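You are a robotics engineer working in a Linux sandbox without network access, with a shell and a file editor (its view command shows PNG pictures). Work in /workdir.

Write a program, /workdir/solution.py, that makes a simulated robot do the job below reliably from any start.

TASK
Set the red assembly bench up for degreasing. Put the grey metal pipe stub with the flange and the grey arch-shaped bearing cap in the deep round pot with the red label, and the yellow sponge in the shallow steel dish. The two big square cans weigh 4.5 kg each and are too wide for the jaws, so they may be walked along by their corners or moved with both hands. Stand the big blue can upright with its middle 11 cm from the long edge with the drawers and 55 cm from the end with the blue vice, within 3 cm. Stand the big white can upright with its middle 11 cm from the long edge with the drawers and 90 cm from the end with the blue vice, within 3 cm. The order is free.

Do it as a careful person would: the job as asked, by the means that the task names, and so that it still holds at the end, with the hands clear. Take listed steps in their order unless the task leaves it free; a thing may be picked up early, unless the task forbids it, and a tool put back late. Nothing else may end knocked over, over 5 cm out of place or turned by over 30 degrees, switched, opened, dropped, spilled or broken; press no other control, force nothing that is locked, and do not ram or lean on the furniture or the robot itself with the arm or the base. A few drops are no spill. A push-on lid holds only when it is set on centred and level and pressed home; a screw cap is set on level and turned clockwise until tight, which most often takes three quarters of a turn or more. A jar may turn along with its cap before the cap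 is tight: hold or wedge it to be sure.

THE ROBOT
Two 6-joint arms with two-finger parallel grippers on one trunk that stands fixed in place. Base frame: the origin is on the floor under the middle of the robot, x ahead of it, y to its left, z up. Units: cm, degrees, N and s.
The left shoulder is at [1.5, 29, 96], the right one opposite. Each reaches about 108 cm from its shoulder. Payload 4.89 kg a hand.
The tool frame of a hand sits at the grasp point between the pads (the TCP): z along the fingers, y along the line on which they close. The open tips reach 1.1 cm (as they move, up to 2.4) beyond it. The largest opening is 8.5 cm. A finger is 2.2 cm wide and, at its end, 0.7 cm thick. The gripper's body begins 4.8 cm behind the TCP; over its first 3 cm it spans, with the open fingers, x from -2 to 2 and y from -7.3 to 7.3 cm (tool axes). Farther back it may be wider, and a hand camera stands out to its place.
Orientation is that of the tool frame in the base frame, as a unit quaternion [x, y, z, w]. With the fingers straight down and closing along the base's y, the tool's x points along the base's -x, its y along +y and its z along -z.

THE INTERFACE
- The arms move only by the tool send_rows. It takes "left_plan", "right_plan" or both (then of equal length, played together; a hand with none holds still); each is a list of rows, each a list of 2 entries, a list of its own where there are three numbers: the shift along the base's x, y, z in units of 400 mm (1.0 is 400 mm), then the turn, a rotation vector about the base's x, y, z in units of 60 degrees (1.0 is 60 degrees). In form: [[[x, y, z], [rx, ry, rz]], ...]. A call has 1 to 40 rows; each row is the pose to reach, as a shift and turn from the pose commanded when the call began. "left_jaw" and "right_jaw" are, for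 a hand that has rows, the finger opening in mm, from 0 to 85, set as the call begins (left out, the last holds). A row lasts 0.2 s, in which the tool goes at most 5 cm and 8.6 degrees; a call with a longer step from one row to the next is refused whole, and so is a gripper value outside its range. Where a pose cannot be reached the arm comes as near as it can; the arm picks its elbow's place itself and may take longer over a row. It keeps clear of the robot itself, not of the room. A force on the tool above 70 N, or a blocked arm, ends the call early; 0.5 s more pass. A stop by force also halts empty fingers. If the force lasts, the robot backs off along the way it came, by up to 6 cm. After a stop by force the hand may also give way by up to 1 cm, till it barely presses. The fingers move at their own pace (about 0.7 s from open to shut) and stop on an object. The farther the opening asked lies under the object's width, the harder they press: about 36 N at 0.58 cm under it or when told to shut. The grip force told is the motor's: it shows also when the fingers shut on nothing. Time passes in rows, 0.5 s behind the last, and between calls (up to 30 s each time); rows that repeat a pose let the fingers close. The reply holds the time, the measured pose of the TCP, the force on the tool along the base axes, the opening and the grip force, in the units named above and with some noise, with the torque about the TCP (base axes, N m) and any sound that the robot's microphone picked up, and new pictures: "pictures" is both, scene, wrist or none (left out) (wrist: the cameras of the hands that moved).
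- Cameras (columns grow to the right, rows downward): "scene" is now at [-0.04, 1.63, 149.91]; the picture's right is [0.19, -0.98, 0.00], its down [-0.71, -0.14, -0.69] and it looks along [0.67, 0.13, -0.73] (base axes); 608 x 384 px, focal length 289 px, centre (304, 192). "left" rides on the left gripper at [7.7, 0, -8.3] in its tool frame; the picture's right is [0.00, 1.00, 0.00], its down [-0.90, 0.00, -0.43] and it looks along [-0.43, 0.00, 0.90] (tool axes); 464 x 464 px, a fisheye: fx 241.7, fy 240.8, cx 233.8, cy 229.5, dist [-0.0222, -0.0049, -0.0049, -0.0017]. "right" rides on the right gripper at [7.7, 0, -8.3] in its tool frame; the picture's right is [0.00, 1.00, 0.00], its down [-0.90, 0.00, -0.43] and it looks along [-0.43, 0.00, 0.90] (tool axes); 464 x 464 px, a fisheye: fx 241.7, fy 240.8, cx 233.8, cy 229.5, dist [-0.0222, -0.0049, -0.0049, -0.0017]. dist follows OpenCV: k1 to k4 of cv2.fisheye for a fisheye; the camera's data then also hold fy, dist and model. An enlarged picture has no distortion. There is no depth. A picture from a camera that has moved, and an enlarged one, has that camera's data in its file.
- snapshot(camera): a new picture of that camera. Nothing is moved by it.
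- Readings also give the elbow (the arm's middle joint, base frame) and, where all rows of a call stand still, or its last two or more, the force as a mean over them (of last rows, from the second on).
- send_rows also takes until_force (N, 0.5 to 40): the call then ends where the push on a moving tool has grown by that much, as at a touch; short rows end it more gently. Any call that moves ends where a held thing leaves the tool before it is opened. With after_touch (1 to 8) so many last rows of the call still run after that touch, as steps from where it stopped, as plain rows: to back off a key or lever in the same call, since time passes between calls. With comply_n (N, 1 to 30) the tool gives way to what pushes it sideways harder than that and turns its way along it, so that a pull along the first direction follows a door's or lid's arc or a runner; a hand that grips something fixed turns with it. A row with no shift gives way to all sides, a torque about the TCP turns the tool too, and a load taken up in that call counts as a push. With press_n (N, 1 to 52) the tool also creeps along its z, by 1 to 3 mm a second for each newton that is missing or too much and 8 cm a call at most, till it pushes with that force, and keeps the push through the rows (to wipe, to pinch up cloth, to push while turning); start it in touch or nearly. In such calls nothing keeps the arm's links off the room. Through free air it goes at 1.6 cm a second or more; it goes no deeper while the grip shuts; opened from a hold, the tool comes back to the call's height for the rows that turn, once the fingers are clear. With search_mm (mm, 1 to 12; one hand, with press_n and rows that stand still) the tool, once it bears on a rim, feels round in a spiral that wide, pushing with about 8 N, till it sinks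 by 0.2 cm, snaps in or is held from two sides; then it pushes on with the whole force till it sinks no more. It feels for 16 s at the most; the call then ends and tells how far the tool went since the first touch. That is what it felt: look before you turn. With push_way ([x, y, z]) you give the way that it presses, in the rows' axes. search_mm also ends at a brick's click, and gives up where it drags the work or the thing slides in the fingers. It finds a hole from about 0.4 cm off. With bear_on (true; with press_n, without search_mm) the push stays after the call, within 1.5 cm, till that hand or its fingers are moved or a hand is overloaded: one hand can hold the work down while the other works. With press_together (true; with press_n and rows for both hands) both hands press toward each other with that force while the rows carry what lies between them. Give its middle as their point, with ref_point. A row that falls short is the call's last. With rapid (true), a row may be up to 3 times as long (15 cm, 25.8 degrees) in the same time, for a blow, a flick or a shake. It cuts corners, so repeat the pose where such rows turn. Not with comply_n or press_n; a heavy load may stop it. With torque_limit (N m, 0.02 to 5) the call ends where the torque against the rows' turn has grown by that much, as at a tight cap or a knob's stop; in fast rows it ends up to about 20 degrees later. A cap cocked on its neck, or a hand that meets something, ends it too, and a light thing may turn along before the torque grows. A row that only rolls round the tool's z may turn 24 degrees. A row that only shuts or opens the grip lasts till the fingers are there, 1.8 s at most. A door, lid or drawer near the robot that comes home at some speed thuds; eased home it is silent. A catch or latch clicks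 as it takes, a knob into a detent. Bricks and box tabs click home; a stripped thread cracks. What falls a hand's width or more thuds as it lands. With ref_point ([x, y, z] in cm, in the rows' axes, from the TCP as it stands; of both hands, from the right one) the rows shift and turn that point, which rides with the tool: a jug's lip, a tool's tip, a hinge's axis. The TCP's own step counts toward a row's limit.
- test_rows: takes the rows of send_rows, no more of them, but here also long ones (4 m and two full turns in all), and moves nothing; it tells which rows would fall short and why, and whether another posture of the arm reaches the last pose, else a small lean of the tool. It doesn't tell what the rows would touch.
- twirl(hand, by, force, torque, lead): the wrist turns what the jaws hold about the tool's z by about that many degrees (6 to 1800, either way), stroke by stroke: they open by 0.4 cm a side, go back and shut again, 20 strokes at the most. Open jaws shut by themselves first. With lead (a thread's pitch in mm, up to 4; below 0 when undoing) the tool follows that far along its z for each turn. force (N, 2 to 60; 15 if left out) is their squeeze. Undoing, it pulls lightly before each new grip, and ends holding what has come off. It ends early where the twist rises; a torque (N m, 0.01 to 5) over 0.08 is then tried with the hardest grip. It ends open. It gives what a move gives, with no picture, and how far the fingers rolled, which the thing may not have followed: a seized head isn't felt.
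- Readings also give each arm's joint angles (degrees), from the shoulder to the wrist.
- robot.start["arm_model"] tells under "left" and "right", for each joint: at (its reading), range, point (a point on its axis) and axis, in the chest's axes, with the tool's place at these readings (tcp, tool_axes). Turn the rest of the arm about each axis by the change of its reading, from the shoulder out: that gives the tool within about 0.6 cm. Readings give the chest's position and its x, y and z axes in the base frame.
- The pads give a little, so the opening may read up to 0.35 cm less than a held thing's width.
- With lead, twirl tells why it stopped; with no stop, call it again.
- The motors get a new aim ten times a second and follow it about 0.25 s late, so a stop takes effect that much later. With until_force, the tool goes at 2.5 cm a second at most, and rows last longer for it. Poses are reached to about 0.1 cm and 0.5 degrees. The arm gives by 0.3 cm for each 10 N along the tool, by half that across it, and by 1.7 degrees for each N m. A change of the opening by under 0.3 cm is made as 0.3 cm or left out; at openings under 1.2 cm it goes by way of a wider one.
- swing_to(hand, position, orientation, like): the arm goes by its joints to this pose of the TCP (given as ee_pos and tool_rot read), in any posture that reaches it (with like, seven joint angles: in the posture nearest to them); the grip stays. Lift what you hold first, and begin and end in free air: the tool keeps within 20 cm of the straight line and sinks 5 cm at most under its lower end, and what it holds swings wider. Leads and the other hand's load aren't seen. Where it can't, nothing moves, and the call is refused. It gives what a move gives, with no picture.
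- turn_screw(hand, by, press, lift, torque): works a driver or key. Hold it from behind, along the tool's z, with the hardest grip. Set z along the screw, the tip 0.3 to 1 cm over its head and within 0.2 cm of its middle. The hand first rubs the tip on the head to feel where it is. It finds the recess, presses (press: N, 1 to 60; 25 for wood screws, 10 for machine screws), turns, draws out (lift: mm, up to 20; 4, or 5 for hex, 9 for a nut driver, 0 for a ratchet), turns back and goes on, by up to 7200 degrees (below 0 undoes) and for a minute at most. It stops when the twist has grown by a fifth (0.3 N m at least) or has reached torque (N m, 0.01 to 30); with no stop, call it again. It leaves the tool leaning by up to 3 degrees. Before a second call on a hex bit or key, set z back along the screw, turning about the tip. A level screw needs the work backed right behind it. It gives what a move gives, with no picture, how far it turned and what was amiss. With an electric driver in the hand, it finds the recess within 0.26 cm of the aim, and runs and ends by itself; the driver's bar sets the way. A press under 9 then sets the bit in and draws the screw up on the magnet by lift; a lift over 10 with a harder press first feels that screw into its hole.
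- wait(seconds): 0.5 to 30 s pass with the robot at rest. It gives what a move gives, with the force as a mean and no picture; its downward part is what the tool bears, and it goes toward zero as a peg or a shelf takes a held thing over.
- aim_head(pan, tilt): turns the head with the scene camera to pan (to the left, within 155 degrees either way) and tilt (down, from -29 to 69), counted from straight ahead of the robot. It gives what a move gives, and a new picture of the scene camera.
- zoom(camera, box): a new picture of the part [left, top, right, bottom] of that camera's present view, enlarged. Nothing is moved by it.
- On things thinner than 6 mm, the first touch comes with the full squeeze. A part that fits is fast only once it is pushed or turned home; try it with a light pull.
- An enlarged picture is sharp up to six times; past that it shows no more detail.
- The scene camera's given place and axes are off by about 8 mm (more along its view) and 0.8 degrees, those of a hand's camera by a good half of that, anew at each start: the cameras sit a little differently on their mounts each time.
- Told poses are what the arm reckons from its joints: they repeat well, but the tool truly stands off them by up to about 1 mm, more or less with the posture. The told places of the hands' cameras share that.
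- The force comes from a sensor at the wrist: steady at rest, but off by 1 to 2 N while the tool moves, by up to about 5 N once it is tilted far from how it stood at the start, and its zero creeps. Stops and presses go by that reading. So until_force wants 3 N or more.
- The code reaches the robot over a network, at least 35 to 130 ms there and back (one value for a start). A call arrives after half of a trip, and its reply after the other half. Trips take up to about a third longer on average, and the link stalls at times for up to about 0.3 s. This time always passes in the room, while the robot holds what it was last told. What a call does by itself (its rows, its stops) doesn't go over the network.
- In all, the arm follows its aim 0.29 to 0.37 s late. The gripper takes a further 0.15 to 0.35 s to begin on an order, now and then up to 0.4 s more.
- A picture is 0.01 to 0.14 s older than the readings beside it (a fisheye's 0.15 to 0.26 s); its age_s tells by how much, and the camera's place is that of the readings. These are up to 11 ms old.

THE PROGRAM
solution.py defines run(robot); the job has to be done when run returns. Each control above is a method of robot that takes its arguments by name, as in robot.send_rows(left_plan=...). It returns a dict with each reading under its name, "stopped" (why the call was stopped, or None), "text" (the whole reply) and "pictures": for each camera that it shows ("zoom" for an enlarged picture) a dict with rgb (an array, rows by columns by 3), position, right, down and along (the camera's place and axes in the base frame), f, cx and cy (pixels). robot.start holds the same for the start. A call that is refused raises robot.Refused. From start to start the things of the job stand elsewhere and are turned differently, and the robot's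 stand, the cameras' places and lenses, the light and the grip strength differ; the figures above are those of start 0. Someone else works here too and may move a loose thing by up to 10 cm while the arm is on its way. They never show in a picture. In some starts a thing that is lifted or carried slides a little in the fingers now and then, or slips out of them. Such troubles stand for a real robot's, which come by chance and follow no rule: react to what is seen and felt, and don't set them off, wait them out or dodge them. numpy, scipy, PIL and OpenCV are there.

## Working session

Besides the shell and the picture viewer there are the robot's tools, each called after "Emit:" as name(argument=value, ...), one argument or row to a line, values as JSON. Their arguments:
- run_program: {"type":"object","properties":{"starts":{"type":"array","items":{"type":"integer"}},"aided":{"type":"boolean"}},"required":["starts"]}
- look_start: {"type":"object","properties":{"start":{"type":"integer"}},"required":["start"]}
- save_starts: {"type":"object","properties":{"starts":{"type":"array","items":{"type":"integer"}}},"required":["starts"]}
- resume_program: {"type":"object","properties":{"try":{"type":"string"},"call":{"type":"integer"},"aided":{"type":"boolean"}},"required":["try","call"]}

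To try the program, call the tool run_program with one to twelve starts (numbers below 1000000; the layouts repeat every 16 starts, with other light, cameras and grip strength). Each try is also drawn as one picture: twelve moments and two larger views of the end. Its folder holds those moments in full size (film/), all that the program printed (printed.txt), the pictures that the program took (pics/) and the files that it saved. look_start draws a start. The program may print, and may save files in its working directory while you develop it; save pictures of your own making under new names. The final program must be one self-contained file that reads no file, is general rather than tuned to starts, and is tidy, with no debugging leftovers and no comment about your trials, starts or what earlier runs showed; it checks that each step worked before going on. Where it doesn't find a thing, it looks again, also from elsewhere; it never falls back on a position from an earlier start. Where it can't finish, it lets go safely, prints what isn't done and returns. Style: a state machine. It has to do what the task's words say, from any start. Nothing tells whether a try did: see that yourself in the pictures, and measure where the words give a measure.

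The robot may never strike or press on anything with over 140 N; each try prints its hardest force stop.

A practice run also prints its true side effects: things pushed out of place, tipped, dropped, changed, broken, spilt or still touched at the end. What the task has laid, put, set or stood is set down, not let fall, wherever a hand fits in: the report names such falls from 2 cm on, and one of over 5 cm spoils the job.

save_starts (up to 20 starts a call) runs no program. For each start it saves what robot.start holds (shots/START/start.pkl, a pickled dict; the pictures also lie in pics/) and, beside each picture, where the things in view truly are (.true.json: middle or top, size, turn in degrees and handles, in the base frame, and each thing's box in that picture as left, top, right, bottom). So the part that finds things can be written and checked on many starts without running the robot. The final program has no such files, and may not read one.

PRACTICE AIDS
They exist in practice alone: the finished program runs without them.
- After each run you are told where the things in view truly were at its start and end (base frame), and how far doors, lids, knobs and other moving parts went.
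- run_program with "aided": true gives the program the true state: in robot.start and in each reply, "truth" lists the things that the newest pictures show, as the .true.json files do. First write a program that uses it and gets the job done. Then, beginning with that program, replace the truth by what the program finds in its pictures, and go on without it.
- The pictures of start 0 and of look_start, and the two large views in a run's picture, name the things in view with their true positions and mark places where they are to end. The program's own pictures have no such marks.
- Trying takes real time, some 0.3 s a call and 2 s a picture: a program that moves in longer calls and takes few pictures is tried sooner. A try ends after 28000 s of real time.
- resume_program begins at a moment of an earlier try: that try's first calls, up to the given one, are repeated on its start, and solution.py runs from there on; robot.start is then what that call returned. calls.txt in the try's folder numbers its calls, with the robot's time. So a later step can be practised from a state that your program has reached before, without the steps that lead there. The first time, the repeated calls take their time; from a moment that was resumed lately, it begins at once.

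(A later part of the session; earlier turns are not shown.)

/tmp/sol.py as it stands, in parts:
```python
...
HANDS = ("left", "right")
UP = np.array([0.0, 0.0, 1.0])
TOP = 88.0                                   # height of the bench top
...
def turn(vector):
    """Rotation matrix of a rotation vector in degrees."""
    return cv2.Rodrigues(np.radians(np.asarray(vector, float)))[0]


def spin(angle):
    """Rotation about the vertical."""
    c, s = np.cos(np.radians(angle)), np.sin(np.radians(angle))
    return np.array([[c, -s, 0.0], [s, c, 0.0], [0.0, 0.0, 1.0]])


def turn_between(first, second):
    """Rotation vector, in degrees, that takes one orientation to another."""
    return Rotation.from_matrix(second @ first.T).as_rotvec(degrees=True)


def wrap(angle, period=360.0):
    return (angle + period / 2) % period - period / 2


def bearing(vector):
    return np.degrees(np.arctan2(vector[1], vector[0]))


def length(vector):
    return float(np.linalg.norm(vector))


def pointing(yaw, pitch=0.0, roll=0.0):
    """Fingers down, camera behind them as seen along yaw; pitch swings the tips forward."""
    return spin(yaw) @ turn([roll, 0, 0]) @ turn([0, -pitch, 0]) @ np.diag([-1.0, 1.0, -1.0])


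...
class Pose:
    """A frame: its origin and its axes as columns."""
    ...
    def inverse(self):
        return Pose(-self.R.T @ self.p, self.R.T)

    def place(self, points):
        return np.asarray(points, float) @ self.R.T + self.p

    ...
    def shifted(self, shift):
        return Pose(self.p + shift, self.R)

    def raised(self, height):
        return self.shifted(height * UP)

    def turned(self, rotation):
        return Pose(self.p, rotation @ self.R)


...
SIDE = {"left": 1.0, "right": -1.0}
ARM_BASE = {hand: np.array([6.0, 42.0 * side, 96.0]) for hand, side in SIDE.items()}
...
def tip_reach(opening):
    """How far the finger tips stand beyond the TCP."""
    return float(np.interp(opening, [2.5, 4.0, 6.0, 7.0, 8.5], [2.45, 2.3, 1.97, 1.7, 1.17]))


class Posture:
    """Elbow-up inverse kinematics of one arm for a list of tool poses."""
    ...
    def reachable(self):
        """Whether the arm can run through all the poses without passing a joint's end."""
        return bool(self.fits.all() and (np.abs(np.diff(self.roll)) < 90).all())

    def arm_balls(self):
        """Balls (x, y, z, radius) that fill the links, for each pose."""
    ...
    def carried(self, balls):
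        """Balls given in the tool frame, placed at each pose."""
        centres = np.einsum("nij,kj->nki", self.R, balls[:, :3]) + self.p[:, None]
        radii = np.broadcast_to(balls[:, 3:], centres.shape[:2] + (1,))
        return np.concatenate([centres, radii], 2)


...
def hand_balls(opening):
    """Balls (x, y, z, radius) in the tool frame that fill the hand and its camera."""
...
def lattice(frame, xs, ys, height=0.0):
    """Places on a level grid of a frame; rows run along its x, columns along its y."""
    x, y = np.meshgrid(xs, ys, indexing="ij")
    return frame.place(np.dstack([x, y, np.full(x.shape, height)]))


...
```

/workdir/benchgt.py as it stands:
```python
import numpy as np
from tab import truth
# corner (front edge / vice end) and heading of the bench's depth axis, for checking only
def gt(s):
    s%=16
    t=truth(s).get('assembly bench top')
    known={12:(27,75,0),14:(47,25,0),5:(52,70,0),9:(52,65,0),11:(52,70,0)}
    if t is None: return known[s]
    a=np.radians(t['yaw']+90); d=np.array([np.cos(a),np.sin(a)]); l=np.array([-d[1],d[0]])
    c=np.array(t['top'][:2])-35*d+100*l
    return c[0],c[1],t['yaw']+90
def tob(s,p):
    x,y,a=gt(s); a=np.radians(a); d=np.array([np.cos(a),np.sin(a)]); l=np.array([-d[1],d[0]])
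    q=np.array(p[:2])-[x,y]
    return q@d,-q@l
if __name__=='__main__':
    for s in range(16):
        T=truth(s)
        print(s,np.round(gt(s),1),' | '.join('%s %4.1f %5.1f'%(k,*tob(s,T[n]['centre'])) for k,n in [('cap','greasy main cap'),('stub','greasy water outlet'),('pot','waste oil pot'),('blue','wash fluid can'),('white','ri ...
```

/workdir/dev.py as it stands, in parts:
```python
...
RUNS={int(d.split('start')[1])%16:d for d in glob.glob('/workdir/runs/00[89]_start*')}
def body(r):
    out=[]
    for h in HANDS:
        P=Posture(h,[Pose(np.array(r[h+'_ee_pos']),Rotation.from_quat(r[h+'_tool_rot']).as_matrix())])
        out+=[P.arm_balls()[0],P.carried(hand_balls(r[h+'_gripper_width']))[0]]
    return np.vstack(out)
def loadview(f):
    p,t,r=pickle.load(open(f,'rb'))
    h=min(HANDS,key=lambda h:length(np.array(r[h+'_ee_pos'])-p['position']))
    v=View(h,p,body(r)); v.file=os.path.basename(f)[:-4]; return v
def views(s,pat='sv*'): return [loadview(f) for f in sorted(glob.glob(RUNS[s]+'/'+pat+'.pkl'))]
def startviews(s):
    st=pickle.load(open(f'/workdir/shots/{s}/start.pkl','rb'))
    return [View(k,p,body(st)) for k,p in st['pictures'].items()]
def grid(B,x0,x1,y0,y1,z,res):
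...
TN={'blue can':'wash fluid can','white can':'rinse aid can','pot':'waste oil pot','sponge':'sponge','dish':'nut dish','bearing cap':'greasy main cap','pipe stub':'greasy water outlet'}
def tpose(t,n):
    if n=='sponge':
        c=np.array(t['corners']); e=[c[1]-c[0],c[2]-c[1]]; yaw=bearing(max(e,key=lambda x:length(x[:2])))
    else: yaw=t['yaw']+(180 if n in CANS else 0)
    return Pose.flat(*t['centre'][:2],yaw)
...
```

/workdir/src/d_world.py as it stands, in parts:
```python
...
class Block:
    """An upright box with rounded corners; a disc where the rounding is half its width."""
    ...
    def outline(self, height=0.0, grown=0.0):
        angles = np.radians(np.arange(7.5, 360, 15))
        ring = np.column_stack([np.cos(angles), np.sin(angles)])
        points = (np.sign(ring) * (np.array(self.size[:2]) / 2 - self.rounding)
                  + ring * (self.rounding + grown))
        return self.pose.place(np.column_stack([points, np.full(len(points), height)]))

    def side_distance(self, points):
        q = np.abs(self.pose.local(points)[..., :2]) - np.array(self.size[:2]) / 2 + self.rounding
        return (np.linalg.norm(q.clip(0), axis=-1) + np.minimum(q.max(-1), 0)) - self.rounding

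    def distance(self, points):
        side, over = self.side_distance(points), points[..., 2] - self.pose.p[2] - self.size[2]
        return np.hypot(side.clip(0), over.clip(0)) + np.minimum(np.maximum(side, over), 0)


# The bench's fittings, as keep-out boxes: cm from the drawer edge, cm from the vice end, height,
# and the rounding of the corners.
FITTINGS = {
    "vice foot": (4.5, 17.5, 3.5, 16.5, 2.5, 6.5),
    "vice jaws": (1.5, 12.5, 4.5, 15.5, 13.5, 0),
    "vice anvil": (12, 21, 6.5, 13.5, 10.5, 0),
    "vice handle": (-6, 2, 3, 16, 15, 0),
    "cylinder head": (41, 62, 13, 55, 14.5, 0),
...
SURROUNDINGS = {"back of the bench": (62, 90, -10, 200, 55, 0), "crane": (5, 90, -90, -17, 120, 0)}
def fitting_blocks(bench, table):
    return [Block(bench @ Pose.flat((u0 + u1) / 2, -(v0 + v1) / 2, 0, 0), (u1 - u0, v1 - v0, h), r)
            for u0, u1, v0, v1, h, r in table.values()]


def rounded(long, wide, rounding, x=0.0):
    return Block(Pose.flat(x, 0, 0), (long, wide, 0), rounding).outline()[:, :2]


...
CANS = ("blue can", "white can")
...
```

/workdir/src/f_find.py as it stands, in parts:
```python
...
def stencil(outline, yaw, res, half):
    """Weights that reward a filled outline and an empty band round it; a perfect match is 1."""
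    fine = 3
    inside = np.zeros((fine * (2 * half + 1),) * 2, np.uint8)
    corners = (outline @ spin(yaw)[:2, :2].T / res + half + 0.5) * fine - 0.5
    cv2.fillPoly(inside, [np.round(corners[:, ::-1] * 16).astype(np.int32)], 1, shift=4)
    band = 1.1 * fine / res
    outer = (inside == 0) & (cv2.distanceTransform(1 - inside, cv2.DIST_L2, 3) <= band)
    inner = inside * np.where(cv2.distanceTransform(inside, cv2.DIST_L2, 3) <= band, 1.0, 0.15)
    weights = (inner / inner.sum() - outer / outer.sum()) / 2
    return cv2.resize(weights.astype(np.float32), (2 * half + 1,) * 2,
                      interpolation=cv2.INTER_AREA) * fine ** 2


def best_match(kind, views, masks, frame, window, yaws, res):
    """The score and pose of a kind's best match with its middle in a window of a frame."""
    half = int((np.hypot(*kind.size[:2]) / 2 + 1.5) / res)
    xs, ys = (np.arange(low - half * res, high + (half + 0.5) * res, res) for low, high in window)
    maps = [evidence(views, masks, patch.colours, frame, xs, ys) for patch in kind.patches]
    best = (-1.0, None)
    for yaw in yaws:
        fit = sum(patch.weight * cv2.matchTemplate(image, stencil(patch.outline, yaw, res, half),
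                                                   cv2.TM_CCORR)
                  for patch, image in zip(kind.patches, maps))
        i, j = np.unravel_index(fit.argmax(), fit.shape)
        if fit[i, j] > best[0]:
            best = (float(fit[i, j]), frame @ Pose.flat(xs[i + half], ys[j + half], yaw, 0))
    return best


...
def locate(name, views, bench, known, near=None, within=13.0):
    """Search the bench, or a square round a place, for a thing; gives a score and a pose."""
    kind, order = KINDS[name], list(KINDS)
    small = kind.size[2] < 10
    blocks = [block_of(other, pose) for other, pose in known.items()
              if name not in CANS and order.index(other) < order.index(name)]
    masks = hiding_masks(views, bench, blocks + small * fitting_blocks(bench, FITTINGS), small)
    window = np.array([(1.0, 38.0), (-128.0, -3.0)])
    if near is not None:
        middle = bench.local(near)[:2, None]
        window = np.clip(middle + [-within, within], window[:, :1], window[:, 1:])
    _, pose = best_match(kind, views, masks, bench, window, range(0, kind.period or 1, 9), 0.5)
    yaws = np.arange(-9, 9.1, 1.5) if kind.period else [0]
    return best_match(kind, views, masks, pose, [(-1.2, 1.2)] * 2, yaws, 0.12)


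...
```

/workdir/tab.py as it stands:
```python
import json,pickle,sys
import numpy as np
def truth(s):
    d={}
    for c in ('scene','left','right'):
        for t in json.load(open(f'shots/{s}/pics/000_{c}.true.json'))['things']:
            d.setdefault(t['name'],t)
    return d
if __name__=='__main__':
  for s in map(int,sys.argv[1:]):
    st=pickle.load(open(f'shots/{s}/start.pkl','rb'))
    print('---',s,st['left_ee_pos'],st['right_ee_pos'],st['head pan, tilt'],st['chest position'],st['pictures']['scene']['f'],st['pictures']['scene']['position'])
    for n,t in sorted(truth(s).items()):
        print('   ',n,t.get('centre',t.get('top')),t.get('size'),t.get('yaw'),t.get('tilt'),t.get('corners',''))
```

View /tmp/m.png

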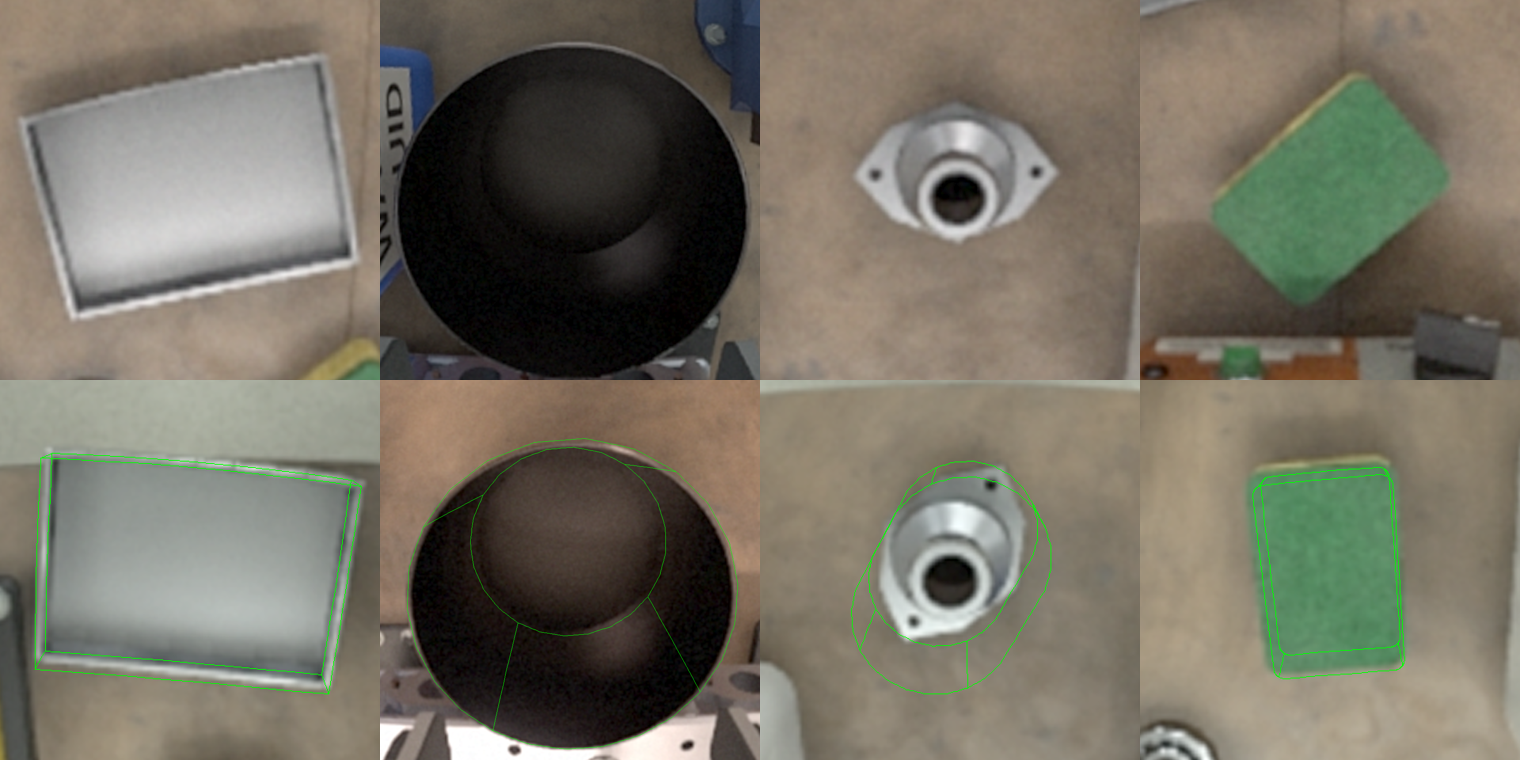

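```bash
cd /workdir && cp -r src /tmp/src_old && python3 - <<'E'
import re
p='src/d_world.py'; s=open(p).read()
s=s.replace('''    def side_distance(self, points):
''','''    def rim(self, height=0.0, spacing=1.5):
        """Evenly spaced places round the outline."""
        ring = self.outline(height)
        ring = np.vstack([ring, ring[0]])
        run = np.r_[0, np.cumsum(np.linalg.norm(np.diff(ring, axis=0), axis=1) + 1e-9)]
        marks = np.r_[run[2::6], run[3::6], np.arange(0, run[-1], spacing)]
        return np.column_stack([np.interp(marks, run, axis) for axis in ring.T])

    def side_distance(self, points):
''')
s=s.replace('''

# The bench's fittings''','''

class Hollow(Block):
    """A vessel as it is met from inside: a thick wall round the outline."""

    def side_distance(self, points):
        return np.abs(super().side_distance(points) - 4) - 4


# The bench's fittings''')
a=s.index('def rounded(')
s=s[:a]+'''def part(long, wide, high, rounding=0.0, x=0.0):
    return Block(Pose.flat(x, 0, 0, 0), (long, wide, high), rounding)


@dataclass(frozen=True)
class Patch:
    """An outline of a thing, and the colour that fills it at each of some heights."""
    outline: np.ndarray
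    colours: tuple
    weight: float = 1.0


@dataclass(frozen=True)
class Hold:
    """How a thing is taken; the yaws and the (pitch, roll) tilts go from best to worst."""
    point: tuple                             # between the pads, as low as the tips may go
    width: float
    opening: float
    squeezed: float
    yaws: tuple
    tilts: tuple


@dataclass(frozen=True)
class Kind:
    """A thing's shape and looks; period is the turn after which it looks the same."""
    bounds: Block
    period: int
    patches: tuple
    hold: Hold = None
    parts: tuple = ()


def pitches(*angles):
    return tuple((angle, 0) for angle in angles)


def can_kind(colour):
    body, screw_cap = part(17, 13, 21, 1.5), part(4, 4, 23.5, 2, -4.3)
    patches = (Patch(body.outline(), ((colour, 20.3), ("not_wood", 0.8)), 0.5),
               Patch(screw_cap.outline(), (("screw_cap", 23.4), ("screw_cap", 21.3)), 0.5))
    hold = Hold((-4.3, 0, 21.15), 3.9, 7.5, 0, (0, 180, 30, -30, 150, -150),
                pitches(10, 0, 20, -10, 28, -20, -28))
    return Kind(part(17, 13, 23.5, 1.5), 360, patches, hold, (body, screw_cap))


ARCH = np.array([(-5.5, 2.6), (-5.5, -1.5), (-2.9, -2.6), (2.9, -2.6), (5.5, -1.5), (5.5, 2.6)]
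                + [(2.9 * np.cos(a), 2.6 - 2.9 * np.sin(a)) for a in np.linspace(0, np.pi, 11)])
FLANGE = np.array([(4.8, 0), (2.4, 2.85), (0, 3.4), (-2.4, 2.85),
                   (-4.8, 0), (-2.4, -2.85), (0, -3.4), (2.4, -2.85)])
POT, SPONGE, DISH = part(17.7, 17.7, 17, 8.85), part(9, 6, 3.2, 0.5), part(14, 10, 2.5)
KINDS = {
    "blue can": can_kind("blue"),
    "white can": can_kind("white"),
    "pot": Kind(POT, 0, (Patch(POT.outline(), (("pot", 17), ("pot", 5))),)),
    "sponge": Kind(
        SPONGE, 180, (Patch(SPONGE.outline(), (("sponge", 3.0), ("sponge", 0.5))),),
        Hold((0, 0, 0.9), 5.2, 8.5, 5.0, (0, 180),
             pitches(0, 10, -10, 20, -20) + tuple(itertools.product((0, 15, -15), (12, -12))))),
    "dish": Kind(DISH, 180, (Patch(DISH.outline(), (("grey", 2.4),)),)),
    "bearing cap": Kind(
        part(11, 5.2, 2.2, 0.3), 360, (Patch(ARCH, (("grey", 2.2),)),),
        Hold((0, -1.35, 0.25), 2.5, 5.0, 0, (0, 180), pitches(-11, -5, -17))),
    "pipe stub": Kind(
        part(9.6, 6.8, 6, 3.4), 180, (Patch(FLANGE, (("grey", 0.8),)),),
        Hold((0, 0, 3.0), 3.3, 7.0, 0, (90, -90, 60, -60, 120, -120, 30, -30, 150, -150, 0, 180),
             pitches(-20, -12, 0, 10)),
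        (part(9.6, 3, 1, 1.5), part(6.8, 6.8, 2.5, 3.4), part(3.4, 3.4, 6, 1.7))),
}
CAN_GOALS = {"blue can": (11.0, -55.0, 0.0), "white can": (11.0, -90.0, 0.0)}
HOMES = {"bearing cap": "pot", "pipe stub": "pot", "sponge": "dish"}
INSIDES = {"pot": (part(17, 17, 17, 8.5), 0.7), "dish": (part(13.3, 9.3, 2.5), 0.4)}   # and floor


def block_of(name, pose):
    return replace(KINDS[name].bounds, pose=pose)


def parts_of(name, pose):
    kind = KINDS[name]
    return [replace(block, pose=pose @ block.pose) for block in kind.parts or [kind.bounds]]
'''
open(p,'w').write(s)
p='src/f_find.py'; s=open(p).read()
s=s.replace("(outline @ spin(yaw)","(outline[:, :2] @ spin(yaw)").replace("kind.size","kind.bounds.size").replace("name not in CANS","name not in CAN_GOALS")
open(p,'w').write(s)
p='dev.py'; s=open(p).read()
s=s.replace("n in CANS","n in CAN_GOALS").replace("def body(r):","def bodyballs(r):").replace("body(r))","bodyballs(r))").replace("body(st))","bodyballs(st))")
open(p,'w').write(s)
E
cat > src/g_plan.py <<'E'


# ---------------------------------------------------------------- planning the arms' ways

CLEAR_HEIGHT = TOP + 26.5                    # nothing loose on the bench reaches so high
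CAMERA = np.array([7.7, 0.0, -8.3])          # in the tool frame


class Scene:
    """What is known of the bench and of the things on it."""

    def __init__(self, bench):
        self.bench, self.things, self.clutter = bench, {}, []
        self.fixed = fitting_blocks(bench, FITTINGS | SURROUNDINGS)

    def obstacles(self, *but):
        return self.fixed + self.clutter + [block for name, pose in self.things.items()
                                            if name not in but for block in parts_of(name, pose)]

    def at_home(self, name):
        if name not in self.things or HOMES[name] not in self.things:
            return False
        vessel = block_of(HOMES[name], self.things[HOMES[name]])
        return vessel.side_distance(self.things[name].p) < -2.5

    def goal(self, name):
        return self.bench.place(CAN_GOALS[name])


def gaps(balls, blocks, most=5.0):
    """For each set of balls, the least gap to any of the blocks."""
    centres, radii = balls[..., :3], balls[..., 3]
    least = np.full(radii.shape[:-1], most)
    low, high = (bound(centres.reshape(-1, 3), 0) for bound in (np.min, np.max))
    for block in blocks:
        away = length((np.clip(block.pose.p, low, high) - block.pose.p)[:2])
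        if away - np.hypot(*block.size[:2]) / 2 < most + radii.max():
            least = np.minimum(least, (block.distance(centres) - radii).min(-1))
    return least


def clearance(hand, poses, balls, blocks):
    """The least gap of the arm and the tool's balls along a way; far below zero if out of reach."""
    posture = Posture(hand, poses)
    if not posture.reachable():
        return -99.0
    return min(gaps(posture.carried(balls), blocks).min(), gaps(posture.arm_balls(), blocks).min())


def laden(name, grip, opening):
    """The hand's balls with those of a thing that it holds; grip is the thing's pose in the tool."""
    points = np.vstack([block.rim(z) for block in parts_of(name, grip) for z in (0, block.size[2])])
    return np.vstack([hand_balls(opening), np.column_stack([points, np.zeros(len(points))])])


def lowest(pose, balls):
    return (pose.place(balls[:, :3])[:, 2] - balls[:, 3]).min()


def within_reach(hand, poses):
    """The poses, each leaned outward as little as lets the arm reach it."""
    poses = list(poses)
    for _ in range(20):
        short = np.flatnonzero(Posture(hand, poses).slack < 2.0)
        for k in short:
            axis = np.cross(poses[k].p - ARM_BASE[hand], UP)
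            poses[k] = poses[k].turned(turn(2 * axis / length(axis)))
        if not len(short):
            break
    return poses


def shaft(hand, pose, balls):
    """The way straight down to a pose from where the tool's balls clear all loose things."""
    rise = max(CLEAR_HEIGHT - lowest(pose, balls), 0.0)
    heights = np.linspace(rise, 0, int(rise / 2) + 2)
    return within_reach(hand, [pose.raised(height) for height in heights[:-1]]) + [pose]


def flights(hand, start, goal):
    """Straight ways between two poses, turning the short way round and then the long way."""
    def numbers(pose):
        axis = np.cross(-UP, pose.R[:, 2])
        tilt = axis / (length(axis) + 1e-9) * np.degrees(np.arctan2(length(axis), -pose.R[2, 2]))
        return np.r_[pose.p, tilt, bearing(-turn(-tilt) @ pose.R[:, 0])]

    first, change = numbers(start), numbers(goal) - numbers(start)
    short = wrap(change[6])
    for change[6] in (short, short - np.copysign(360, short)):
        count = int(max(length(change[:3]) / 3.5, length(change[3:]) / 7)) + 2
        way = [Pose(q[:3], turn(q[3:6]) @ pointing(q[6]))
               for q in np.linspace(first, first + change, count)]
        yield [start] + within_reach(hand, way[1:-1] or [goal]) + [goal]


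def rest_pose(hand):
    return Pose(ARM_BASE[hand] + (26, 10 * SIDE[hand], 38), pointing(20 * SIDE[hand]))


def plan_flight(hand, start, goal, balls, blocks):
    """A clear way above the loose things: straight, or else by way of the rest pose."""
    wanted = min(2.0, *(clearance(hand, [pose], balls, blocks) - 0.3 for pose in (start, goal)))

    def straight(a, b):
        return next((way for way in flights(hand, a, b)
                     if clearance(hand, way, balls, blocks) > max(wanted, -1.0)), None)

    way = straight(start, goal)
    if way is None:
        halves = straight(start, rest_pose(hand)), straight(rest_pose(hand), goal)
        way = halves[0] + halves[1] if all(halves) else None
    return way


def viewpoint(hand, place, yaw, height=46.0):
    """The tool pose that puts the camera so high over a place on the bench."""
    R = pointing(yaw)
    return within_reach(hand, [Pose(np.r_[place[:2], TOP + height] - R @ CAMERA, R)])[0]


# ---------------------------------------------------------------- taking and setting down

@dataclass
class Plan:
    """One handling of a thing: the hand, the thing's pose in the tool, and what follows."""
    name: str
    hand: str
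    grip: Pose
    cost: float
    handover: bool = False
    steps: tuple = ()


def grasp_pose(thing, hold, yaw, tilt):
    point, R = thing.place(hold.point), pointing(thing.yaw + yaw, *tilt)
    pose = Pose(point - R[:, 2] * (tip_reach(hold.width) - 1.0), R)
    return pose.raised(point[2] - min(lowest(pose, hand_balls(opening))
                                      for opening in (hold.width, hold.opening)))


def grasps(scene, name):
    """All clear grasps of a thing, the best first."""
    thing, hold = scene.things[name], KINDS[name].hold
    balls, blocks, plans = hand_balls(hold.opening), scene.obstacles(name), []
    for hand, (i, yaw), (j, tilt) in itertools.product(
            HANDS, enumerate(hold.yaws), enumerate(hold.tilts)):
        tool = grasp_pose(thing, hold, yaw, tilt)
        posture = Posture(hand, [tool])
        if posture.reachable() and posture.slack[0] > 2.0:
            gap = clearance(hand, shaft(hand, tool, balls), balls, blocks)
            cost = (0.15 * i + 0.4 * j + 2 * max(0, 2.5 - gap) + (posture.roll[0] / 150) ** 2
                    + length(tool.p - ARM_BASE[hand]) / 50)
            if gap > 0.3:
                plans.append(Plan(name, hand, tool.inverse() @ thing, cost))
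    return sorted(plans, key=lambda plan: plan.cost)


def best_descent(plan, place, leeway, yaws, blocks):
    """The clearest way down that stands the thing near a place, or None if all are too tight."""
    balls = laden(plan.name, plan.grip, KINDS[plan.name].hold.width + 1.0)
    axis = np.arange(-leeway, leeway + 0.1, 0.25)
    shifts = lattice(Pose.flat(0, 0, 0, 0), axis, axis).reshape(-1, 1, 3)
    best = (np.inf, None)
    for yaw in yaws:
        tool = place @ Pose.flat(0, 0, yaw, 0) @ plan.grip.inverse()
        if not Posture(plan.hand, [tool]).reachable():
            continue
        placed = np.column_stack([tool.place(balls[:, :3]), balls[:, 3]])
        placed = placed[placed[:, 2] < TOP + 22] + np.pad(shifts, ((0, 0), (0, 0), (0, 1)))
        near = [block for block in blocks if block.side_distance(place.p) < 10]
        shift = shifts[np.argmax(gaps(placed, near) - 0.02 * np.linalg.norm(shifts[:, 0], axis=1)), 0]
        way = shaft(plan.hand, tool.shifted(shift), balls)
        gap = clearance(plan.hand, way, balls, blocks)
        cost = (-10 * min(gap, 0.8) + 0.3 * length(place.p + shift - ARM_BASE[plan.hand])
                + 0.3 * (Posture(plan.hand, way[:1]).roll[0] / 150) ** 2)
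        if gap > 0.3 and cost < best[0]:
            best = (cost, way)
    return best[1]


def way_home(scene, plan):
    """The way down into a thing's vessel: onto the floor, or else onto what already lies there."""
    home = HOMES[plan.name]
    vessel, (inside, floor) = scene.things[home], INSIDES[home]
    walls = [Hollow(vessel, inside.size, inside.rounding)]
    yaws = range(0, 360, KINDS[home].period or 15)
    leeway = inside.size[1] / 2 - 3.5
    way = best_descent(plan, vessel.raised(floor), leeway, yaws,
                       scene.obstacles(plan.name, home) + walls)
    for other in HOMES:
        if way is None and other != plan.name and HOMES[other] == home and scene.at_home(other):
            top = scene.things[other].raised(KINDS[other].bounds.size[2])
            way = best_descent(plan, top, 1.5, yaws, scene.obstacles(plan.name, home, other) + walls)
    return way


def way_to_handover(scene, plan):
    """The way down to a free place on the bench that both arms reach."""
    spots = lattice(scene.bench, np.arange(8.0, 30), np.arange(-120.0, -10)).reshape(-1, 3)
    blocks = scene.obstacles(plan.name)
    room = gaps(np.pad(spots, ((0, 0), (0, 1)))[:, None], blocks, most=11.0)
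    far = np.max([np.linalg.norm(spots - base, axis=1) for base in ARM_BASE.values()], 0)
    spot = spots[np.argmax(room - 0.15 * far - (far - 78).clip(0))]
    return best_descent(plan, Pose(spot, scene.bench.R), 0, range(0, 360, 30), blocks)


def plan_delivery(scene, name):
    """A grasp with which a thing gets home, or else to where the other hand can take it on."""
    plans = grasps(scene, name)
    for hand in sorted({plan.hand for plan in plans},
                       key=lambda hand: min(plan.cost for plan in plans if plan.hand == hand)):
        for plan in [plan for plan in plans if plan.hand == hand][:8]:
            if way_home(scene, plan):
                return plan
    return next((replace(plan, handover=True) for plan in plans[:4]
                 if way_to_handover(scene, plan)), None)
E
cat > src/h_walk.py <<'E'


# ---------------------------------------------------------------- walking a can
# A can is held by its screw cap, tipped onto its rear edge, and swivelled on one rear corner
# after the other. A step is the side of that corner (1 is left) and the angle of the swivel.

REAR_CORNER = np.array([8.0, 6.0, 0.0])
WALK_PITCH, WALK_ROLL = 3.0, 3.0
SWIVELS = np.arange(0.0, 31.0, 6.0)


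def about_corner(side, rotation):
    corner = REAR_CORNER * (1, side, 1)
    return Pose(corner - rotation @ corner, rotation)


def tipped(side, roll=WALK_ROLL):
    """A can on one rear corner (side 0: on the rear edge), in the frame of the standing can."""
    return about_corner(side, turn([-side * roll, 0, 0]) @ turn([0, WALK_PITCH, 0]))


def gait(can, steps, roll=WALK_ROLL):
    """For each step, the can's poses from the rear edge over the corner to the rear edge again."""
    for side, angle in steps:
        stands = [can @ about_corner(side, spin(a))
                  for a in np.linspace(0, angle, int(abs(angle) / 3) + 2)]
        can = stands[-1]
        yield ([stands[0] @ tipped(side, roll * k) for k in (0.33, 0.67)]
               + [stand @ tipped(side, roll) for stand in stands]
               + [can @ tipped(side, roll * k) for k in (0.67, 0.33, 0)]), can


def plan_steps(scene, name):
    """Few steps that bring a can square to its goal, clear of all else; None if there are none."""
    res, corner = 0.25, np.array([-20.0, -150.0])
    cells = lattice(scene.bench, np.arange(corner[0], 60, res), np.arange(corner[1], 0, res))
    cells = np.pad(cells, ((0, 0), (0, 0), (0, 1)))[:, :, None]
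    body, blocks = KINDS[name].parts[0], scene.obstacles(name)
    levels = [(gaps(cells + (0, 0, z, 0), [b for b in blocks if b.size[2] > z / 2], 3.0), z)
              for z in (0.0, 20.0)]

    def flat(vectors):
        return vectors[..., 0] + 1j * vectors[..., 1]

    def room(middles, yaws, side):
        least = 3.0
        for field, z in levels:
            points = middles[..., None] + np.exp(1j * np.radians(yaws))[..., None] * flat(
                tipped(side).place(body.rim(z)))
            i, j = (np.clip((values - low) / res + 0.5, 0, count - 1).astype(int) for values, low, count
                    in zip((points.real, points.imag), corner, field.shape))
            least = np.minimum(least, field[i, j].min(-1))
        return least

    start, goal = scene.bench.inverse() @ scene.things[name], flat(np.array(CAN_GOALS[name]))
    square, edge = 90 * round(start.yaw / 90), min(8.0, start.p[0] - 0.5)
    middles, yaws, costs = np.array([flat(start.p)]), np.array([start.yaw]), np.zeros(1)
    trails, seen, best = np.zeros((1, 0, 2)), np.zeros(0, int), (np.inf, None)
    while len(costs) and trails.shape[1] < 24:
        children = []
        for side, way in itertools.product((1, -1), repeat=2):
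            arm = flat(REAR_CORNER * (1, side, 1))
            new_yaws = yaws[:, None] + way * SWIVELS
            pivots = middles + arm * np.exp(1j * np.radians(yaws))
            moved = pivots[:, None] - arm * np.exp(1j * np.radians(new_yaws))
            gap = np.where((moved.real > edge) & (pivots.real > 2)[:, None],
                           room(moved, new_yaws, side), -1)
            gap = np.minimum.accumulate(gap, 1)
            parent, k = np.nonzero((gap > 0) & (SWIVELS > 0) & (np.abs(new_yaws - square) < 100))
            children.append((moved[parent, k], new_yaws[parent, k],
                             costs[parent] + 1 + (2.5 - gap[parent, k]).clip(0) ** 2,
                             parent, np.column_stack([0 * k + side, way * SWIVELS[k]])))
        middles, yaws, costs, parents, steps = map(np.concatenate, zip(*children))
        off, askew = np.abs(middles - goal), np.abs(yaws - square)
        totals = np.where((off < 0.6) & (askew < 20), costs + off + askew / 20, np.inf)
        if len(totals) and totals.min() < best[0]:
            k = totals.argmin()
            best = (totals[k], [*trails[parents[k]].tolist(), steps[k].tolist()])
        outlook = costs + off / 4 + (askew - 20).clip(0) / 30
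        keys = (np.column_stack([middles.real * 2, middles.imag * 2, yaws / 6]).round().astype(int)
                @ (1, 1000, 1000000))
        order = np.argsort(outlook)
        order = order[np.sort(np.unique(keys[order], return_index=True)[1])]
        order = order[(outlook[order] < best[0]) & ~np.isin(keys[order], seen)][:1200]
        seen = np.r_[seen, keys[order]]
        trails = np.concatenate([trails[parents[order]], steps[order, None]], 1)
        middles, yaws, costs = middles[order], yaws[order], costs[order]
    return best[1]


def plan_walk(scene, name):
    """The grasp with which the most of a can's steps can be made."""
    steps = plan_steps(scene, name)
    if steps is None:
        return None
    balls, blocks = hand_balls(KINDS[name].hold.width), scene.obstacles(name)
    strides, best = [poses for poses, _ in gait(scene.things[name], steps)], None
    for plan in grasps(scene, name):
        held, count = plan.grip.inverse(), 0
        while count < len(steps) and clearance(
                plan.hand, [(pose @ held).raised(1.0) for pose in strides[count][2::3]], balls, blocks) > 1:
            count += 1
        if count > (len(best.steps) if best else 0):
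            best = replace(plan, steps=steps[:count])
        if count == len(steps):
            break
    return best
E
cat > p1.py <<'E'
from dev import *
import time
def truescene(s):
    sc=Scene(Pose.flat(*gt(s) if s%16 not in(9,11) else ((52,60,0) if s==9 else (52,65,0)))) if 0 else Scene(Pose.flat(*gt(s))); T=truth(s)
    sc.things={n:tpose(T[TN[n]],n) for n in KINDS}
    return sc
def desc(P):
    z=P.R[:,2]; return 'yaw%4.0f tilt%3.0f'%(bearing(-P.R[:,0]),np.degrees(np.arccos(-z[2])))
def solve(sc,verbose=True):
    out=[]; ok=True
    for n in HOMES:
        for k in range(2):
            t=time.time(); p=plan_delivery(sc,n)
            if p is None: out.append(f'{n}: NO PLAN'); ok=False; break
            way=(way_to_handover if p.handover else way_home)(sc,p)
            g=sc.things[n]@p.grip.inverse(); balls=laden(n,p.grip,KINDS[n].hold.width+1)
            hb=hand_balls(KINDS[n].hold.opening); up=shaft(p.hand,g,balls); blocks=sc.obstacles(n)
            f1=plan_flight(p.hand,rest_pose(p.hand),shaft(p.hand,g,hb)[0],hb,blocks); f2=plan_flight(p.hand,up[0],way[0],balls,blocks)
            gp=clearance(p.hand,shaft(p.hand,g,hb),hb,blocks)
            sc.things[n]=way[-1]@p.grip
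            home=HOMES[n]; ins=INSIDES[home][0]
            gap=clearance(p.hand,way,balls,[Hollow(sc.things[home],ins.size,ins.rounding)])
            out.append('%s %s %s c%.1f g%.1f%s -> %s gap %.2f z%.1f off %.1f lean %s %s%s %.1fs'%(n[:6],p.hand[0],desc(g),p.cost,gp,' HANDOVER'*p.handover,desc(way[-1]),gap,sc.things[n].p[2]-TOP,length((sc.things[n].p-sc.things[home].p)[:2]),desc(way[0])[-3:],len(f1) if f1 else 'NOFLIGHT',f'/{len(f2)}' if f2 else ' NOFLIGHT',time.time()-t))
            ok&=bool(f1 and f2)
            if not p.handover: break
        else: ok=False
    todo=list(CAN_GOALS)
    for k in range(5):
        if not todo: break
        n=todo.pop(0); t=time.time(); p=plan_walk(sc,n)
        if p is None: out.append(f'{n}: NO PLAN'); todo.append(n); continue
        g=sc.things[n]@p.grip.inverse(); end=list(gait(sc.things[n],p.steps))[-1][1]; sc.things[n]=end
        off=length(end.p-sc.goal(n))
        if off>1: todo.append(n)
        out.append('%s %s %s %s off %.1f yaw %.0f %.1fs'%(n[:5],p.hand[0],desc(g),' '.join('%s%+d'%('RL'[int(a>0)],b) for a,b in p.steps),off,wrap(end.yaw-sc.bench.yaw),time.time()-t))
    return ok and not todo,out
if __name__=='__main__':
    for s in map(int,sys.argv[1:]):
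        ok,out=solve(truescene(s)); print('--',s,ok); print('\n'.join('   '+o for o in out))
E
python3 p1.py 0 3 4 7 15
```

```text
-- 0 True
   bearin l yaw -18 tilt 11 c1.0 g2.9 -> yaw 101 tilt 11 gap 0.91 z0.7 off 1.9 lean  11 13/19 2.2s
   pipe s l yaw-179 tilt 20 c2.4 g4.1 -> yaw  -4 tilt 20 gap 1.72 z2.9 off 3.0 lean  20 30/27 5.8s
   sponge r yaw -48 tilt 20 c6.8 g0.5 -> yaw -78 tilt 20 gap 0.75 z0.4 off 0.4 lean  20 18/6 0.1s
   blue  l yaw  -0 tilt 10 R+24 L+18 R+30 L-30 L-30 R+24 L-18 off 0.2 yaw 18 1.5s
   white r yaw  -0 tilt 10 R+30 R+30 R+24 L-30 L-30 R+18 L-24 L-24 R-30 L+24 R+24 off 0.1 yaw 12 1.8s
-- 3 True
   bearin l yaw -71 tilt 11 c1.3 g4.3 -> yaw 101 tilt 11 gap 0.91 z0.7 off 1.9 lean  17 15/26 4.6s
   pipe s l yaw-107 tilt 20 c2.1 g3.2 -> yaw  71 tilt 20 gap 1.35 z2.9 off 2.4 lean  22 21/26 5.9s
   sponge r yaw -82 tilt  0 c3.4 g1.6 -> yaw -86 tilt  0 gap 0.74 z0.4 off 1.2 lean   0 15/5 0.1s
   blue  l yaw  -0 tilt 10 L-30 R+24 L-24 R+30 off 0.3 yaw 0 1.2s
   white r yaw  -0 tilt 28 R+24 R+24 R+30 L-24 L-30 R+30 L-30 R+18 L-30 off 0.2 yaw 12 1.5s
-- 4 True
   bearin r yaw  53 tilt 11 c1.1 g3.6 -> yaw -58 tilt 11 gap 0.96 z0.7 off 1.6 lean  11 12/18 2.2s
   pipe s r yaw-171 tilt 20 c1.4 g4.1 -> yaw   2 tilt 20 gap 1.64 z2.9 off 2.8 lean   5 23/40 6.0s
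   sponge r yaw -62 tilt 10 c1.7 g2.4 -> yaw -83 tilt 10 gap 0.75 z0.4 off 0.9 lean  10 14/8 0.1s
   blue  r yaw -45 tilt 10 L-30 L-30 R+30 R+30 off 0.5 yaw 0 1.4s
   white r yaw -45 tilt 10 L-30 R+24 R+30 R+24 L-30 L-30 R+30 off 0.3 yaw 18 1.5s
-- 7 True
   bearin l yaw  -4 tilt 11 c1.3 g5.0 -> yaw -56 tilt 11 gap 0.93 z0.7 off 1.6 lean  11 14/9 2.4s
   pipe s l yaw-159 tilt 20 c3.4 g4.3 -> yaw   4 tilt 20 gap 1.46 z2.9 off 2.5 lean  12 27/42 5.9s
   sponge r yaw  20 tilt  0 c3.2 g1.6 -> yaw  -0 tilt  0 gap 0.66 z0.4 off 0.1 lean   0 14/6 0.2s
   blue  l yaw  -0 tilt 10 R-18 L-30 L-30 R+30 R+30 off 0.4 yaw -18 1.5s
   white r yaw  -0 tilt 10 R+30 L-30 R+30 L-30 R+18 off 0.6 yaw 18 1.5s
-- 15 True
   bearin l yaw -20 tilt 11 c1.6 g5.0 -> yaw -40 tilt 11 gap 0.90 z0.7 off 1.6 lean  14 13/8 2.5s
   pipe s l yaw   4 tilt 12 c1.7 g2.8 -> yaw   5 tilt 12 gap 1.66 z2.9 off 1.8 lean  12 16/16 6.0s
   sponge r yaw  82 tilt 12 c8.0 g0.7 -> yaw  22 tilt 12 gap 0.86 z0.4 off 0.2 lean  12 22/11 0.2s
   blue  l yaw  -0 tilt 10 R-30 L-30 L-30 R+30 L-18 R+30 L+30 L+12 R-12 off 0.2 yaw -18 1.7s
   white r yaw  -0 tilt 20 R+30 R+30 L-30 L-30 R+12 off 0.2 yaw 12 1.5s
```

```bash
cd /workdir && python3 - <<'E'
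p='src/d_world.py'; s=open(p).read()
s=s.replace('''    """How a thing is taken; the yaws and the (pitch, roll) tilts go from best to worst."""
    point: tuple                             # between the pads, as low as the tips may go''','''    """How a thing is taken; points, yaws and (pitch, roll) tilts go from best to worst."""
    points: tuple                            # between the pads, as low as the tips may go''')
s=s.replace("Hold((-4.3, 0, 21.15), ","Hold(((-4.3, 0, 21.15),), ").replace("Hold((0, -1.35, 0.25), ","Hold(((0, -1.35, 0.25),), ")
s=s.replace("Hold((0, 0, 0.9), 5.2,","Hold(((0, 0, 0.9), (2.5, 0, 0.9), (-2.5, 0, 0.9)), 5.2,")
s=s.replace('''Hold((0, 0, 3.0), 3.3, 7.0, 0, (90, -90, 60, -60, 120, -120, 30, -30, 150, -150, 0, 180),
             pitches(-20, -12, 0, 10)),''','''Hold(((0, 0, 3.0),), 3.3, 7.0, 0, (0, 180, 90, -90, 45, -45, 135, -135),
             pitches(-12, -20, -4)),''')
s=s.replace('''INSIDES =''','''PERCH = (0.0, -0.7, 2.2)                     # where on the bearing cap the stub stands firm
INSIDES =''')
open(p,'w').write(s)
p='src/g_plan.py'; s=open(p).read()
s=s.replace('''def grasp_pose(thing, hold, yaw, tilt):
    point, R = thing.place(hold.point), pointing''','''def grasp_pose(thing, hold, point, yaw, tilt):
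    point, R = thing.place(point), pointing''')
s=s.replace('''    for hand, (i, yaw), (j, tilt) in itertools.product(
            HANDS, enumerate(hold.yaws), enumerate(hold.tilts)):
        tool = grasp_pose(thing, hold, yaw, tilt)''','''    for hand, (i, point), (j, yaw), (k, tilt) in itertools.product(
            HANDS, enumerate(hold.points), enumerate(hold.yaws), enumerate(hold.tilts)):
        tool = grasp_pose(thing, hold, point, yaw, tilt)''')
s=s.replace('''            cost = (0.15 * i + 0.4 * j + 2 * max(0, 2.5 - gap) + (posture.roll[0] / 150) ** 2
                    + length(tool.p - ARM_BASE[hand]) / 50)''','''            cost = (0.5 * min(i, 1) + 0.1 * j + 0.3 * k + 1.5 * max(0, 2.8 - gap) ** 2
                    + (posture.roll[0] / 150) ** 2 + length(tool.p - ARM_BASE[hand]) / 50)''')
a=s.index('def best_descent'); b=s.index('def way_to_handover')
s=s[:a]+'''def best_descent(plan, place, leeway, yaws, blocks):
    """The clearest way down that stands the thing near a place, or None if all are too tight."""
    balls = laden(plan.name, plan.grip, KINDS[plan.name].hold.width + 1.0)
    near = [block for block in blocks if block.side_distance(place.p) < 10]
    axis = np.linspace(-leeway, leeway, int(8 * leeway) + 1)
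    shifts = lattice(Pose.flat(0, 0, 0, 0), axis, axis).reshape(-1, 3)
    best = (np.inf, None)
    for yaw in yaws:
        tool = place @ Pose.flat(0, 0, yaw, 0) @ plan.grip.inverse()
        posture = Posture(plan.hand, [tool])
        if not posture.reachable():
            continue
        low = posture.carried(balls)[0]
        low = low[low[:, 2] < TOP + 22] + np.pad(shifts, ((0, 0), (0, 1)))[:, None]
        shift = shifts[np.argmax(gaps(low, near) - 0.1 * np.linalg.norm(shifts, axis=1))]
        way = shaft(plan.hand, tool.shifted(shift), balls)
        gap = clearance(plan.hand, way, balls, blocks)
        cost = (-10 * min(gap, 1.2) + length(turn_between(way[0].R, tool.R)) / 5
                + (posture.roll[0] / 150) ** 2)
        if gap > 0.3 and cost < best[0]:
            best = (cost, way)
    return best[1]


def way_home(scene, plan):
    """The way down into a thing's vessel; the stub goes on top of the bearing cap."""
    home = HOMES[plan.name]
    vessel, (inside, floor) = scene.things[home], INSIDES[home]
    place, leeway = vessel.raised(floor), inside.size[1] / 2 - 4.4
    if plan.name == "pipe stub" and scene.at_home("bearing cap"):
        place, leeway = Pose(scene.things["bearing cap"].place(PERCH), vessel.R), 0.75
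    blocks = scene.obstacles(*HOMES, home) + [Hollow(vessel, inside.size, inside.rounding)]
    return best_descent(plan, place, leeway, range(0, 360, KINDS[home].period or 20), blocks)


'''+s[b:]
open(p,'w').write(s)
E
python3 p1.py 0 1 2 3 4 5 6 7 8 9 10 11 12 13 14 15 | grep -v -e "blue" -e white
```

```text
-- 0 True
   bearin l yaw -18 tilt 11 c1.0 g2.9 -> yaw  31 tilt 11 gap 0.97 z0.7 off 1.4 lean  11 13/11 1.4s
   pipe s l yaw -89 tilt 12 c1.8 g2.7 -> yaw  11 tilt 12 gap 1.66 z2.9 off 1.5 lean  12 23/20 0.5s
   sponge r yaw -48 tilt 20 c3.6 g2.2 -> yaw -78 tilt 20 gap 0.76 z0.4 off 0.0 lean  20 18/6 0.4s
-- 1 True
   bearin l yaw  74 tilt 11 c1.5 g5.0 -> yaw -71 tilt 11 gap 0.96 z0.7 off 1.3 lean  11 15/22 1.2s
   pipe s l yaw -13 tilt 12 c1.4 g3.7 -> yaw -71 tilt 12 gap 1.64 z2.9 off 1.3 lean  12 20/18 0.4s
   sponge r yaw  12 tilt  0 c2.1 g2.8 -> yaw   6 tilt  0 gap 0.76 z0.4 off 0.0 lean   0 18/9 0.3s
-- 2 False
   bearin l yaw -34 tilt 11 c1.3 g5.0 -> yaw  66 tilt 11 gap 0.94 z0.7 off 1.1 lean  11 13/16 1.3s
   pipe s l yaw -37 tilt 12 c1.2 g4.4 -> yaw  86 tilt 12 gap 1.64 z2.9 off 1.2 lean  12 16/19 0.4s
   sponge r yaw -39 tilt  0 c1.4 g5.0 -> yaw -14 tilt  0 gap 0.76 z0.4 off 0.0 lean   6 16/8 0.4s
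-- 3 True
   bearin l yaw -71 tilt 11 c1.3 g4.3 -> yaw 176 tilt 11 gap 0.96 z0.7 off 1.3 lean  15 15/37 2.4s
   pipe s l yaw -77 tilt 12 c2.2 g2.3 -> yaw-134 tilt 12 gap 1.22 z2.9 off 0.3 lean  17 21/21 0.5s
   sponge r yaw -82 tilt  0 c3.7 g1.8 -> yaw -86 tilt  0 gap 0.76 z0.4 off 0.0 lean   0 15/5 0.3s
-- 4 True
   bearin r yaw  53 tilt 11 c1.1 g3.6 -> yaw 127 tilt 11 gap 0.98 z0.7 off 1.4 lean  11 12/12 1.3s
   pipe s r yaw  69 tilt 12 c1.4 g3.0 -> yaw-133 tilt 12 gap 1.60 z2.9 off 1.1 lean  12 14/32 0.4s
   sponge r yaw -62 tilt  0 c1.5 g3.6 -> yaw -83 tilt  0 gap 0.76 z0.4 off 0.0 lean   0 13/8 0.3s
-- 5 True
   bearin l yaw -36 tilt 11 c1.6 g2.4 -> yaw 121 tilt 11 gap 0.97 z0.7 off 1.4 lean  11 12/24 1.2s
   pipe s l yaw  64 tilt 12 c1.4 g5.0 -> yaw 121 tilt 12 gap 1.49 z2.9 off 0.7 lean  12 15/10 0.4s
   sponge r yaw  60 tilt  0 c1.9 g2.3 -> yaw  77 tilt  0 gap 0.76 z0.4 off 0.0 lean   0 15/5 0.4s
-- 6 True
   bearin r yaw -92 tilt 11 c1.3 g5.0 -> yaw 143 tilt 11 gap 0.98 z0.7 off 1.4 lean  11 12/35 2.4s
   pipe s r yaw  -6 tilt 12 c0.7 g4.9 -> yaw-137 tilt 12 gap 1.18 z2.9 off 0.4 lean  12 7/20 0.5s
   sponge r yaw -23 tilt 10 c2.0 g3.2 -> yaw-100 tilt 10 gap 0.76 z0.4 off 0.0 lean  10 12/13 0.3s
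-- 7 True
   bearin l yaw  -4 tilt 11 c1.3 g5.0 -> yaw  59 tilt 11 gap 0.97 z0.7 off 1.4 lean  11 14/11 1.3s
   pipe s l yaw-174 tilt 12 c3.0 g2.8 -> yaw  54 tilt 12 gap 1.43 z2.9 off 0.7 lean  12 29/44 0.5s
   sponge r yaw  20 tilt  0 c2.0 g2.8 -> yaw  -0 tilt  0 gap 0.76 z0.4 off 0.0 lean   0 15/6 0.4s
-- 8 True
   bearin l yaw  -1 tilt 11 c1.2 g4.8 -> yaw-106 tilt 11 gap 0.96 z0.7 off 1.3 lean  11 14/17 1.2s
   pipe s l yaw -57 tilt 12 c1.6 g5.0 -> yaw 134 tilt 12 gap 1.53 z2.9 off 0.8 lean  12 23/29 0.5s
   sponge r yaw  -5 tilt  0 c1.5 g4.7 -> yaw -10 tilt  0 gap 0.76 z0.4 off 0.0 lean   0 17/6 0.2s
-- 9 True
   bearin l yaw -91 tilt 11 c1.5 g5.0 -> yaw-126 tilt 11 gap 0.98 z0.7 off 1.3 lean  11 17/9 1.3s
   pipe s l yaw -29 tilt 12 c1.7 g3.0 -> yaw 134 tilt 12 gap 1.19 z2.9 off 0.3 lean  12 23/25 0.5s
   sponge r yaw   4 tilt 12 c2.9 g2.7 -> yaw -96 tilt 12 gap 0.80 z0.4 off 0.2 lean  12 14/16 0.4s
-- 10 True
   bearin l yaw -84 tilt 17 c3.6 g1.8 -> yaw  85 tilt 17 gap 0.75 z0.7 off 1.7 lean  17 17/26 1.3s
   pipe s l yaw -64 tilt 12 c1.6 g5.0 -> yaw 105 tilt 12 gap 1.67 z2.9 off 1.3 lean  12 20/26 0.4s
   sponge r yaw -13 tilt  0 c2.2 g2.5 -> yaw  -5 tilt  0 gap 0.76 z0.4 off 0.0 lean   0 18/6 0.3s
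-- 11 True
   bearin l yaw  87 tilt 11 c1.9 g2.8 -> yaw -30 tilt 11 gap 0.99 z0.7 off 1.4 lean  11 17/18 1.3s
   pipe s l yaw  25 tilt 12 c1.7 g4.2 -> yaw  10 tilt 12 gap 1.62 z2.9 off 1.2 lean  12 22/16 0.4s
   sponge r yaw -87 tilt  0 c2.1 g3.6 -> yaw -75 tilt  0 gap 0.76 z0.4 off 0.0 lean   0 15/6 0.4s
-- 12 False
   bearin l yaw  75 tilt  5 c1.0 g2.9 -> yaw  49 tilt  5 gap 0.92 z0.7 off 1.5 lean   5 9/10 1.8s
   pipe s l yaw -84 tilt 12 c1.2 g5.0 -> yaw 109 tilt 12 gap 1.24 z2.9 off 0.4 lean  12 16/29 0.5s
   sponge r yaw  14 tilt  0 c1.5 g2.3 -> yaw -14 tilt  0 gap 0.76 z0.4 off 0.0 lean   0 13/9 0.5s
-- 13 True
   bearin l yaw-144 tilt 11 c2.3 g2.4 -> yaw -30 tilt 11 gap 0.99 z0.7 off 1.4 lean  11 25/18 1.9s
   pipe s l yaw  36 tilt 12 c2.2 g3.0 -> yaw  65 tilt 12 gap 1.62 z2.9 off 1.0 lean  12 21/14 0.6s
   sponge r yaw -85 tilt  0 c1.6 g3.0 -> yaw  37 tilt  0 gap 0.76 z0.4 off 0.0 lean   0 15/19 0.3s
-- 14 False
   bearin r yaw  21 tilt 17 c3.2 g1.9 -> yaw 128 tilt 17 gap 0.80 z0.7 off 1.7 lean  17 15/17 1.3s
   pipe s r yaw   2 tilt 12 c1.3 g5.0 -> yaw 148 tilt 12 gap 1.74 z2.9 off 1.8 lean  12 11/23 0.4s
   sponge r yaw  30 tilt 10 c2.6 g2.8 -> yaw  32 tilt 10 gap 0.76 z0.4 off 0.0 lean  10 17/7 0.4s
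-- 15 True
   bearin l yaw -20 tilt 11 c1.5 g5.0 -> yaw 165 tilt 11 gap 0.95 z0.7 off 1.5 lean  13 13/28 1.3s
   pipe s l yaw -86 tilt 12 c1.4 g2.7 -> yaw 165 tilt 12 gap 1.51 z2.9 off 0.9 lean  18 17/37 0.5s
   sponge r yaw  82 tilt 20 c5.8 g1.5 -> yaw  22 tilt 20 gap 0.76 z0.4 off 0.0 lean  20 22/11 0.3s
```

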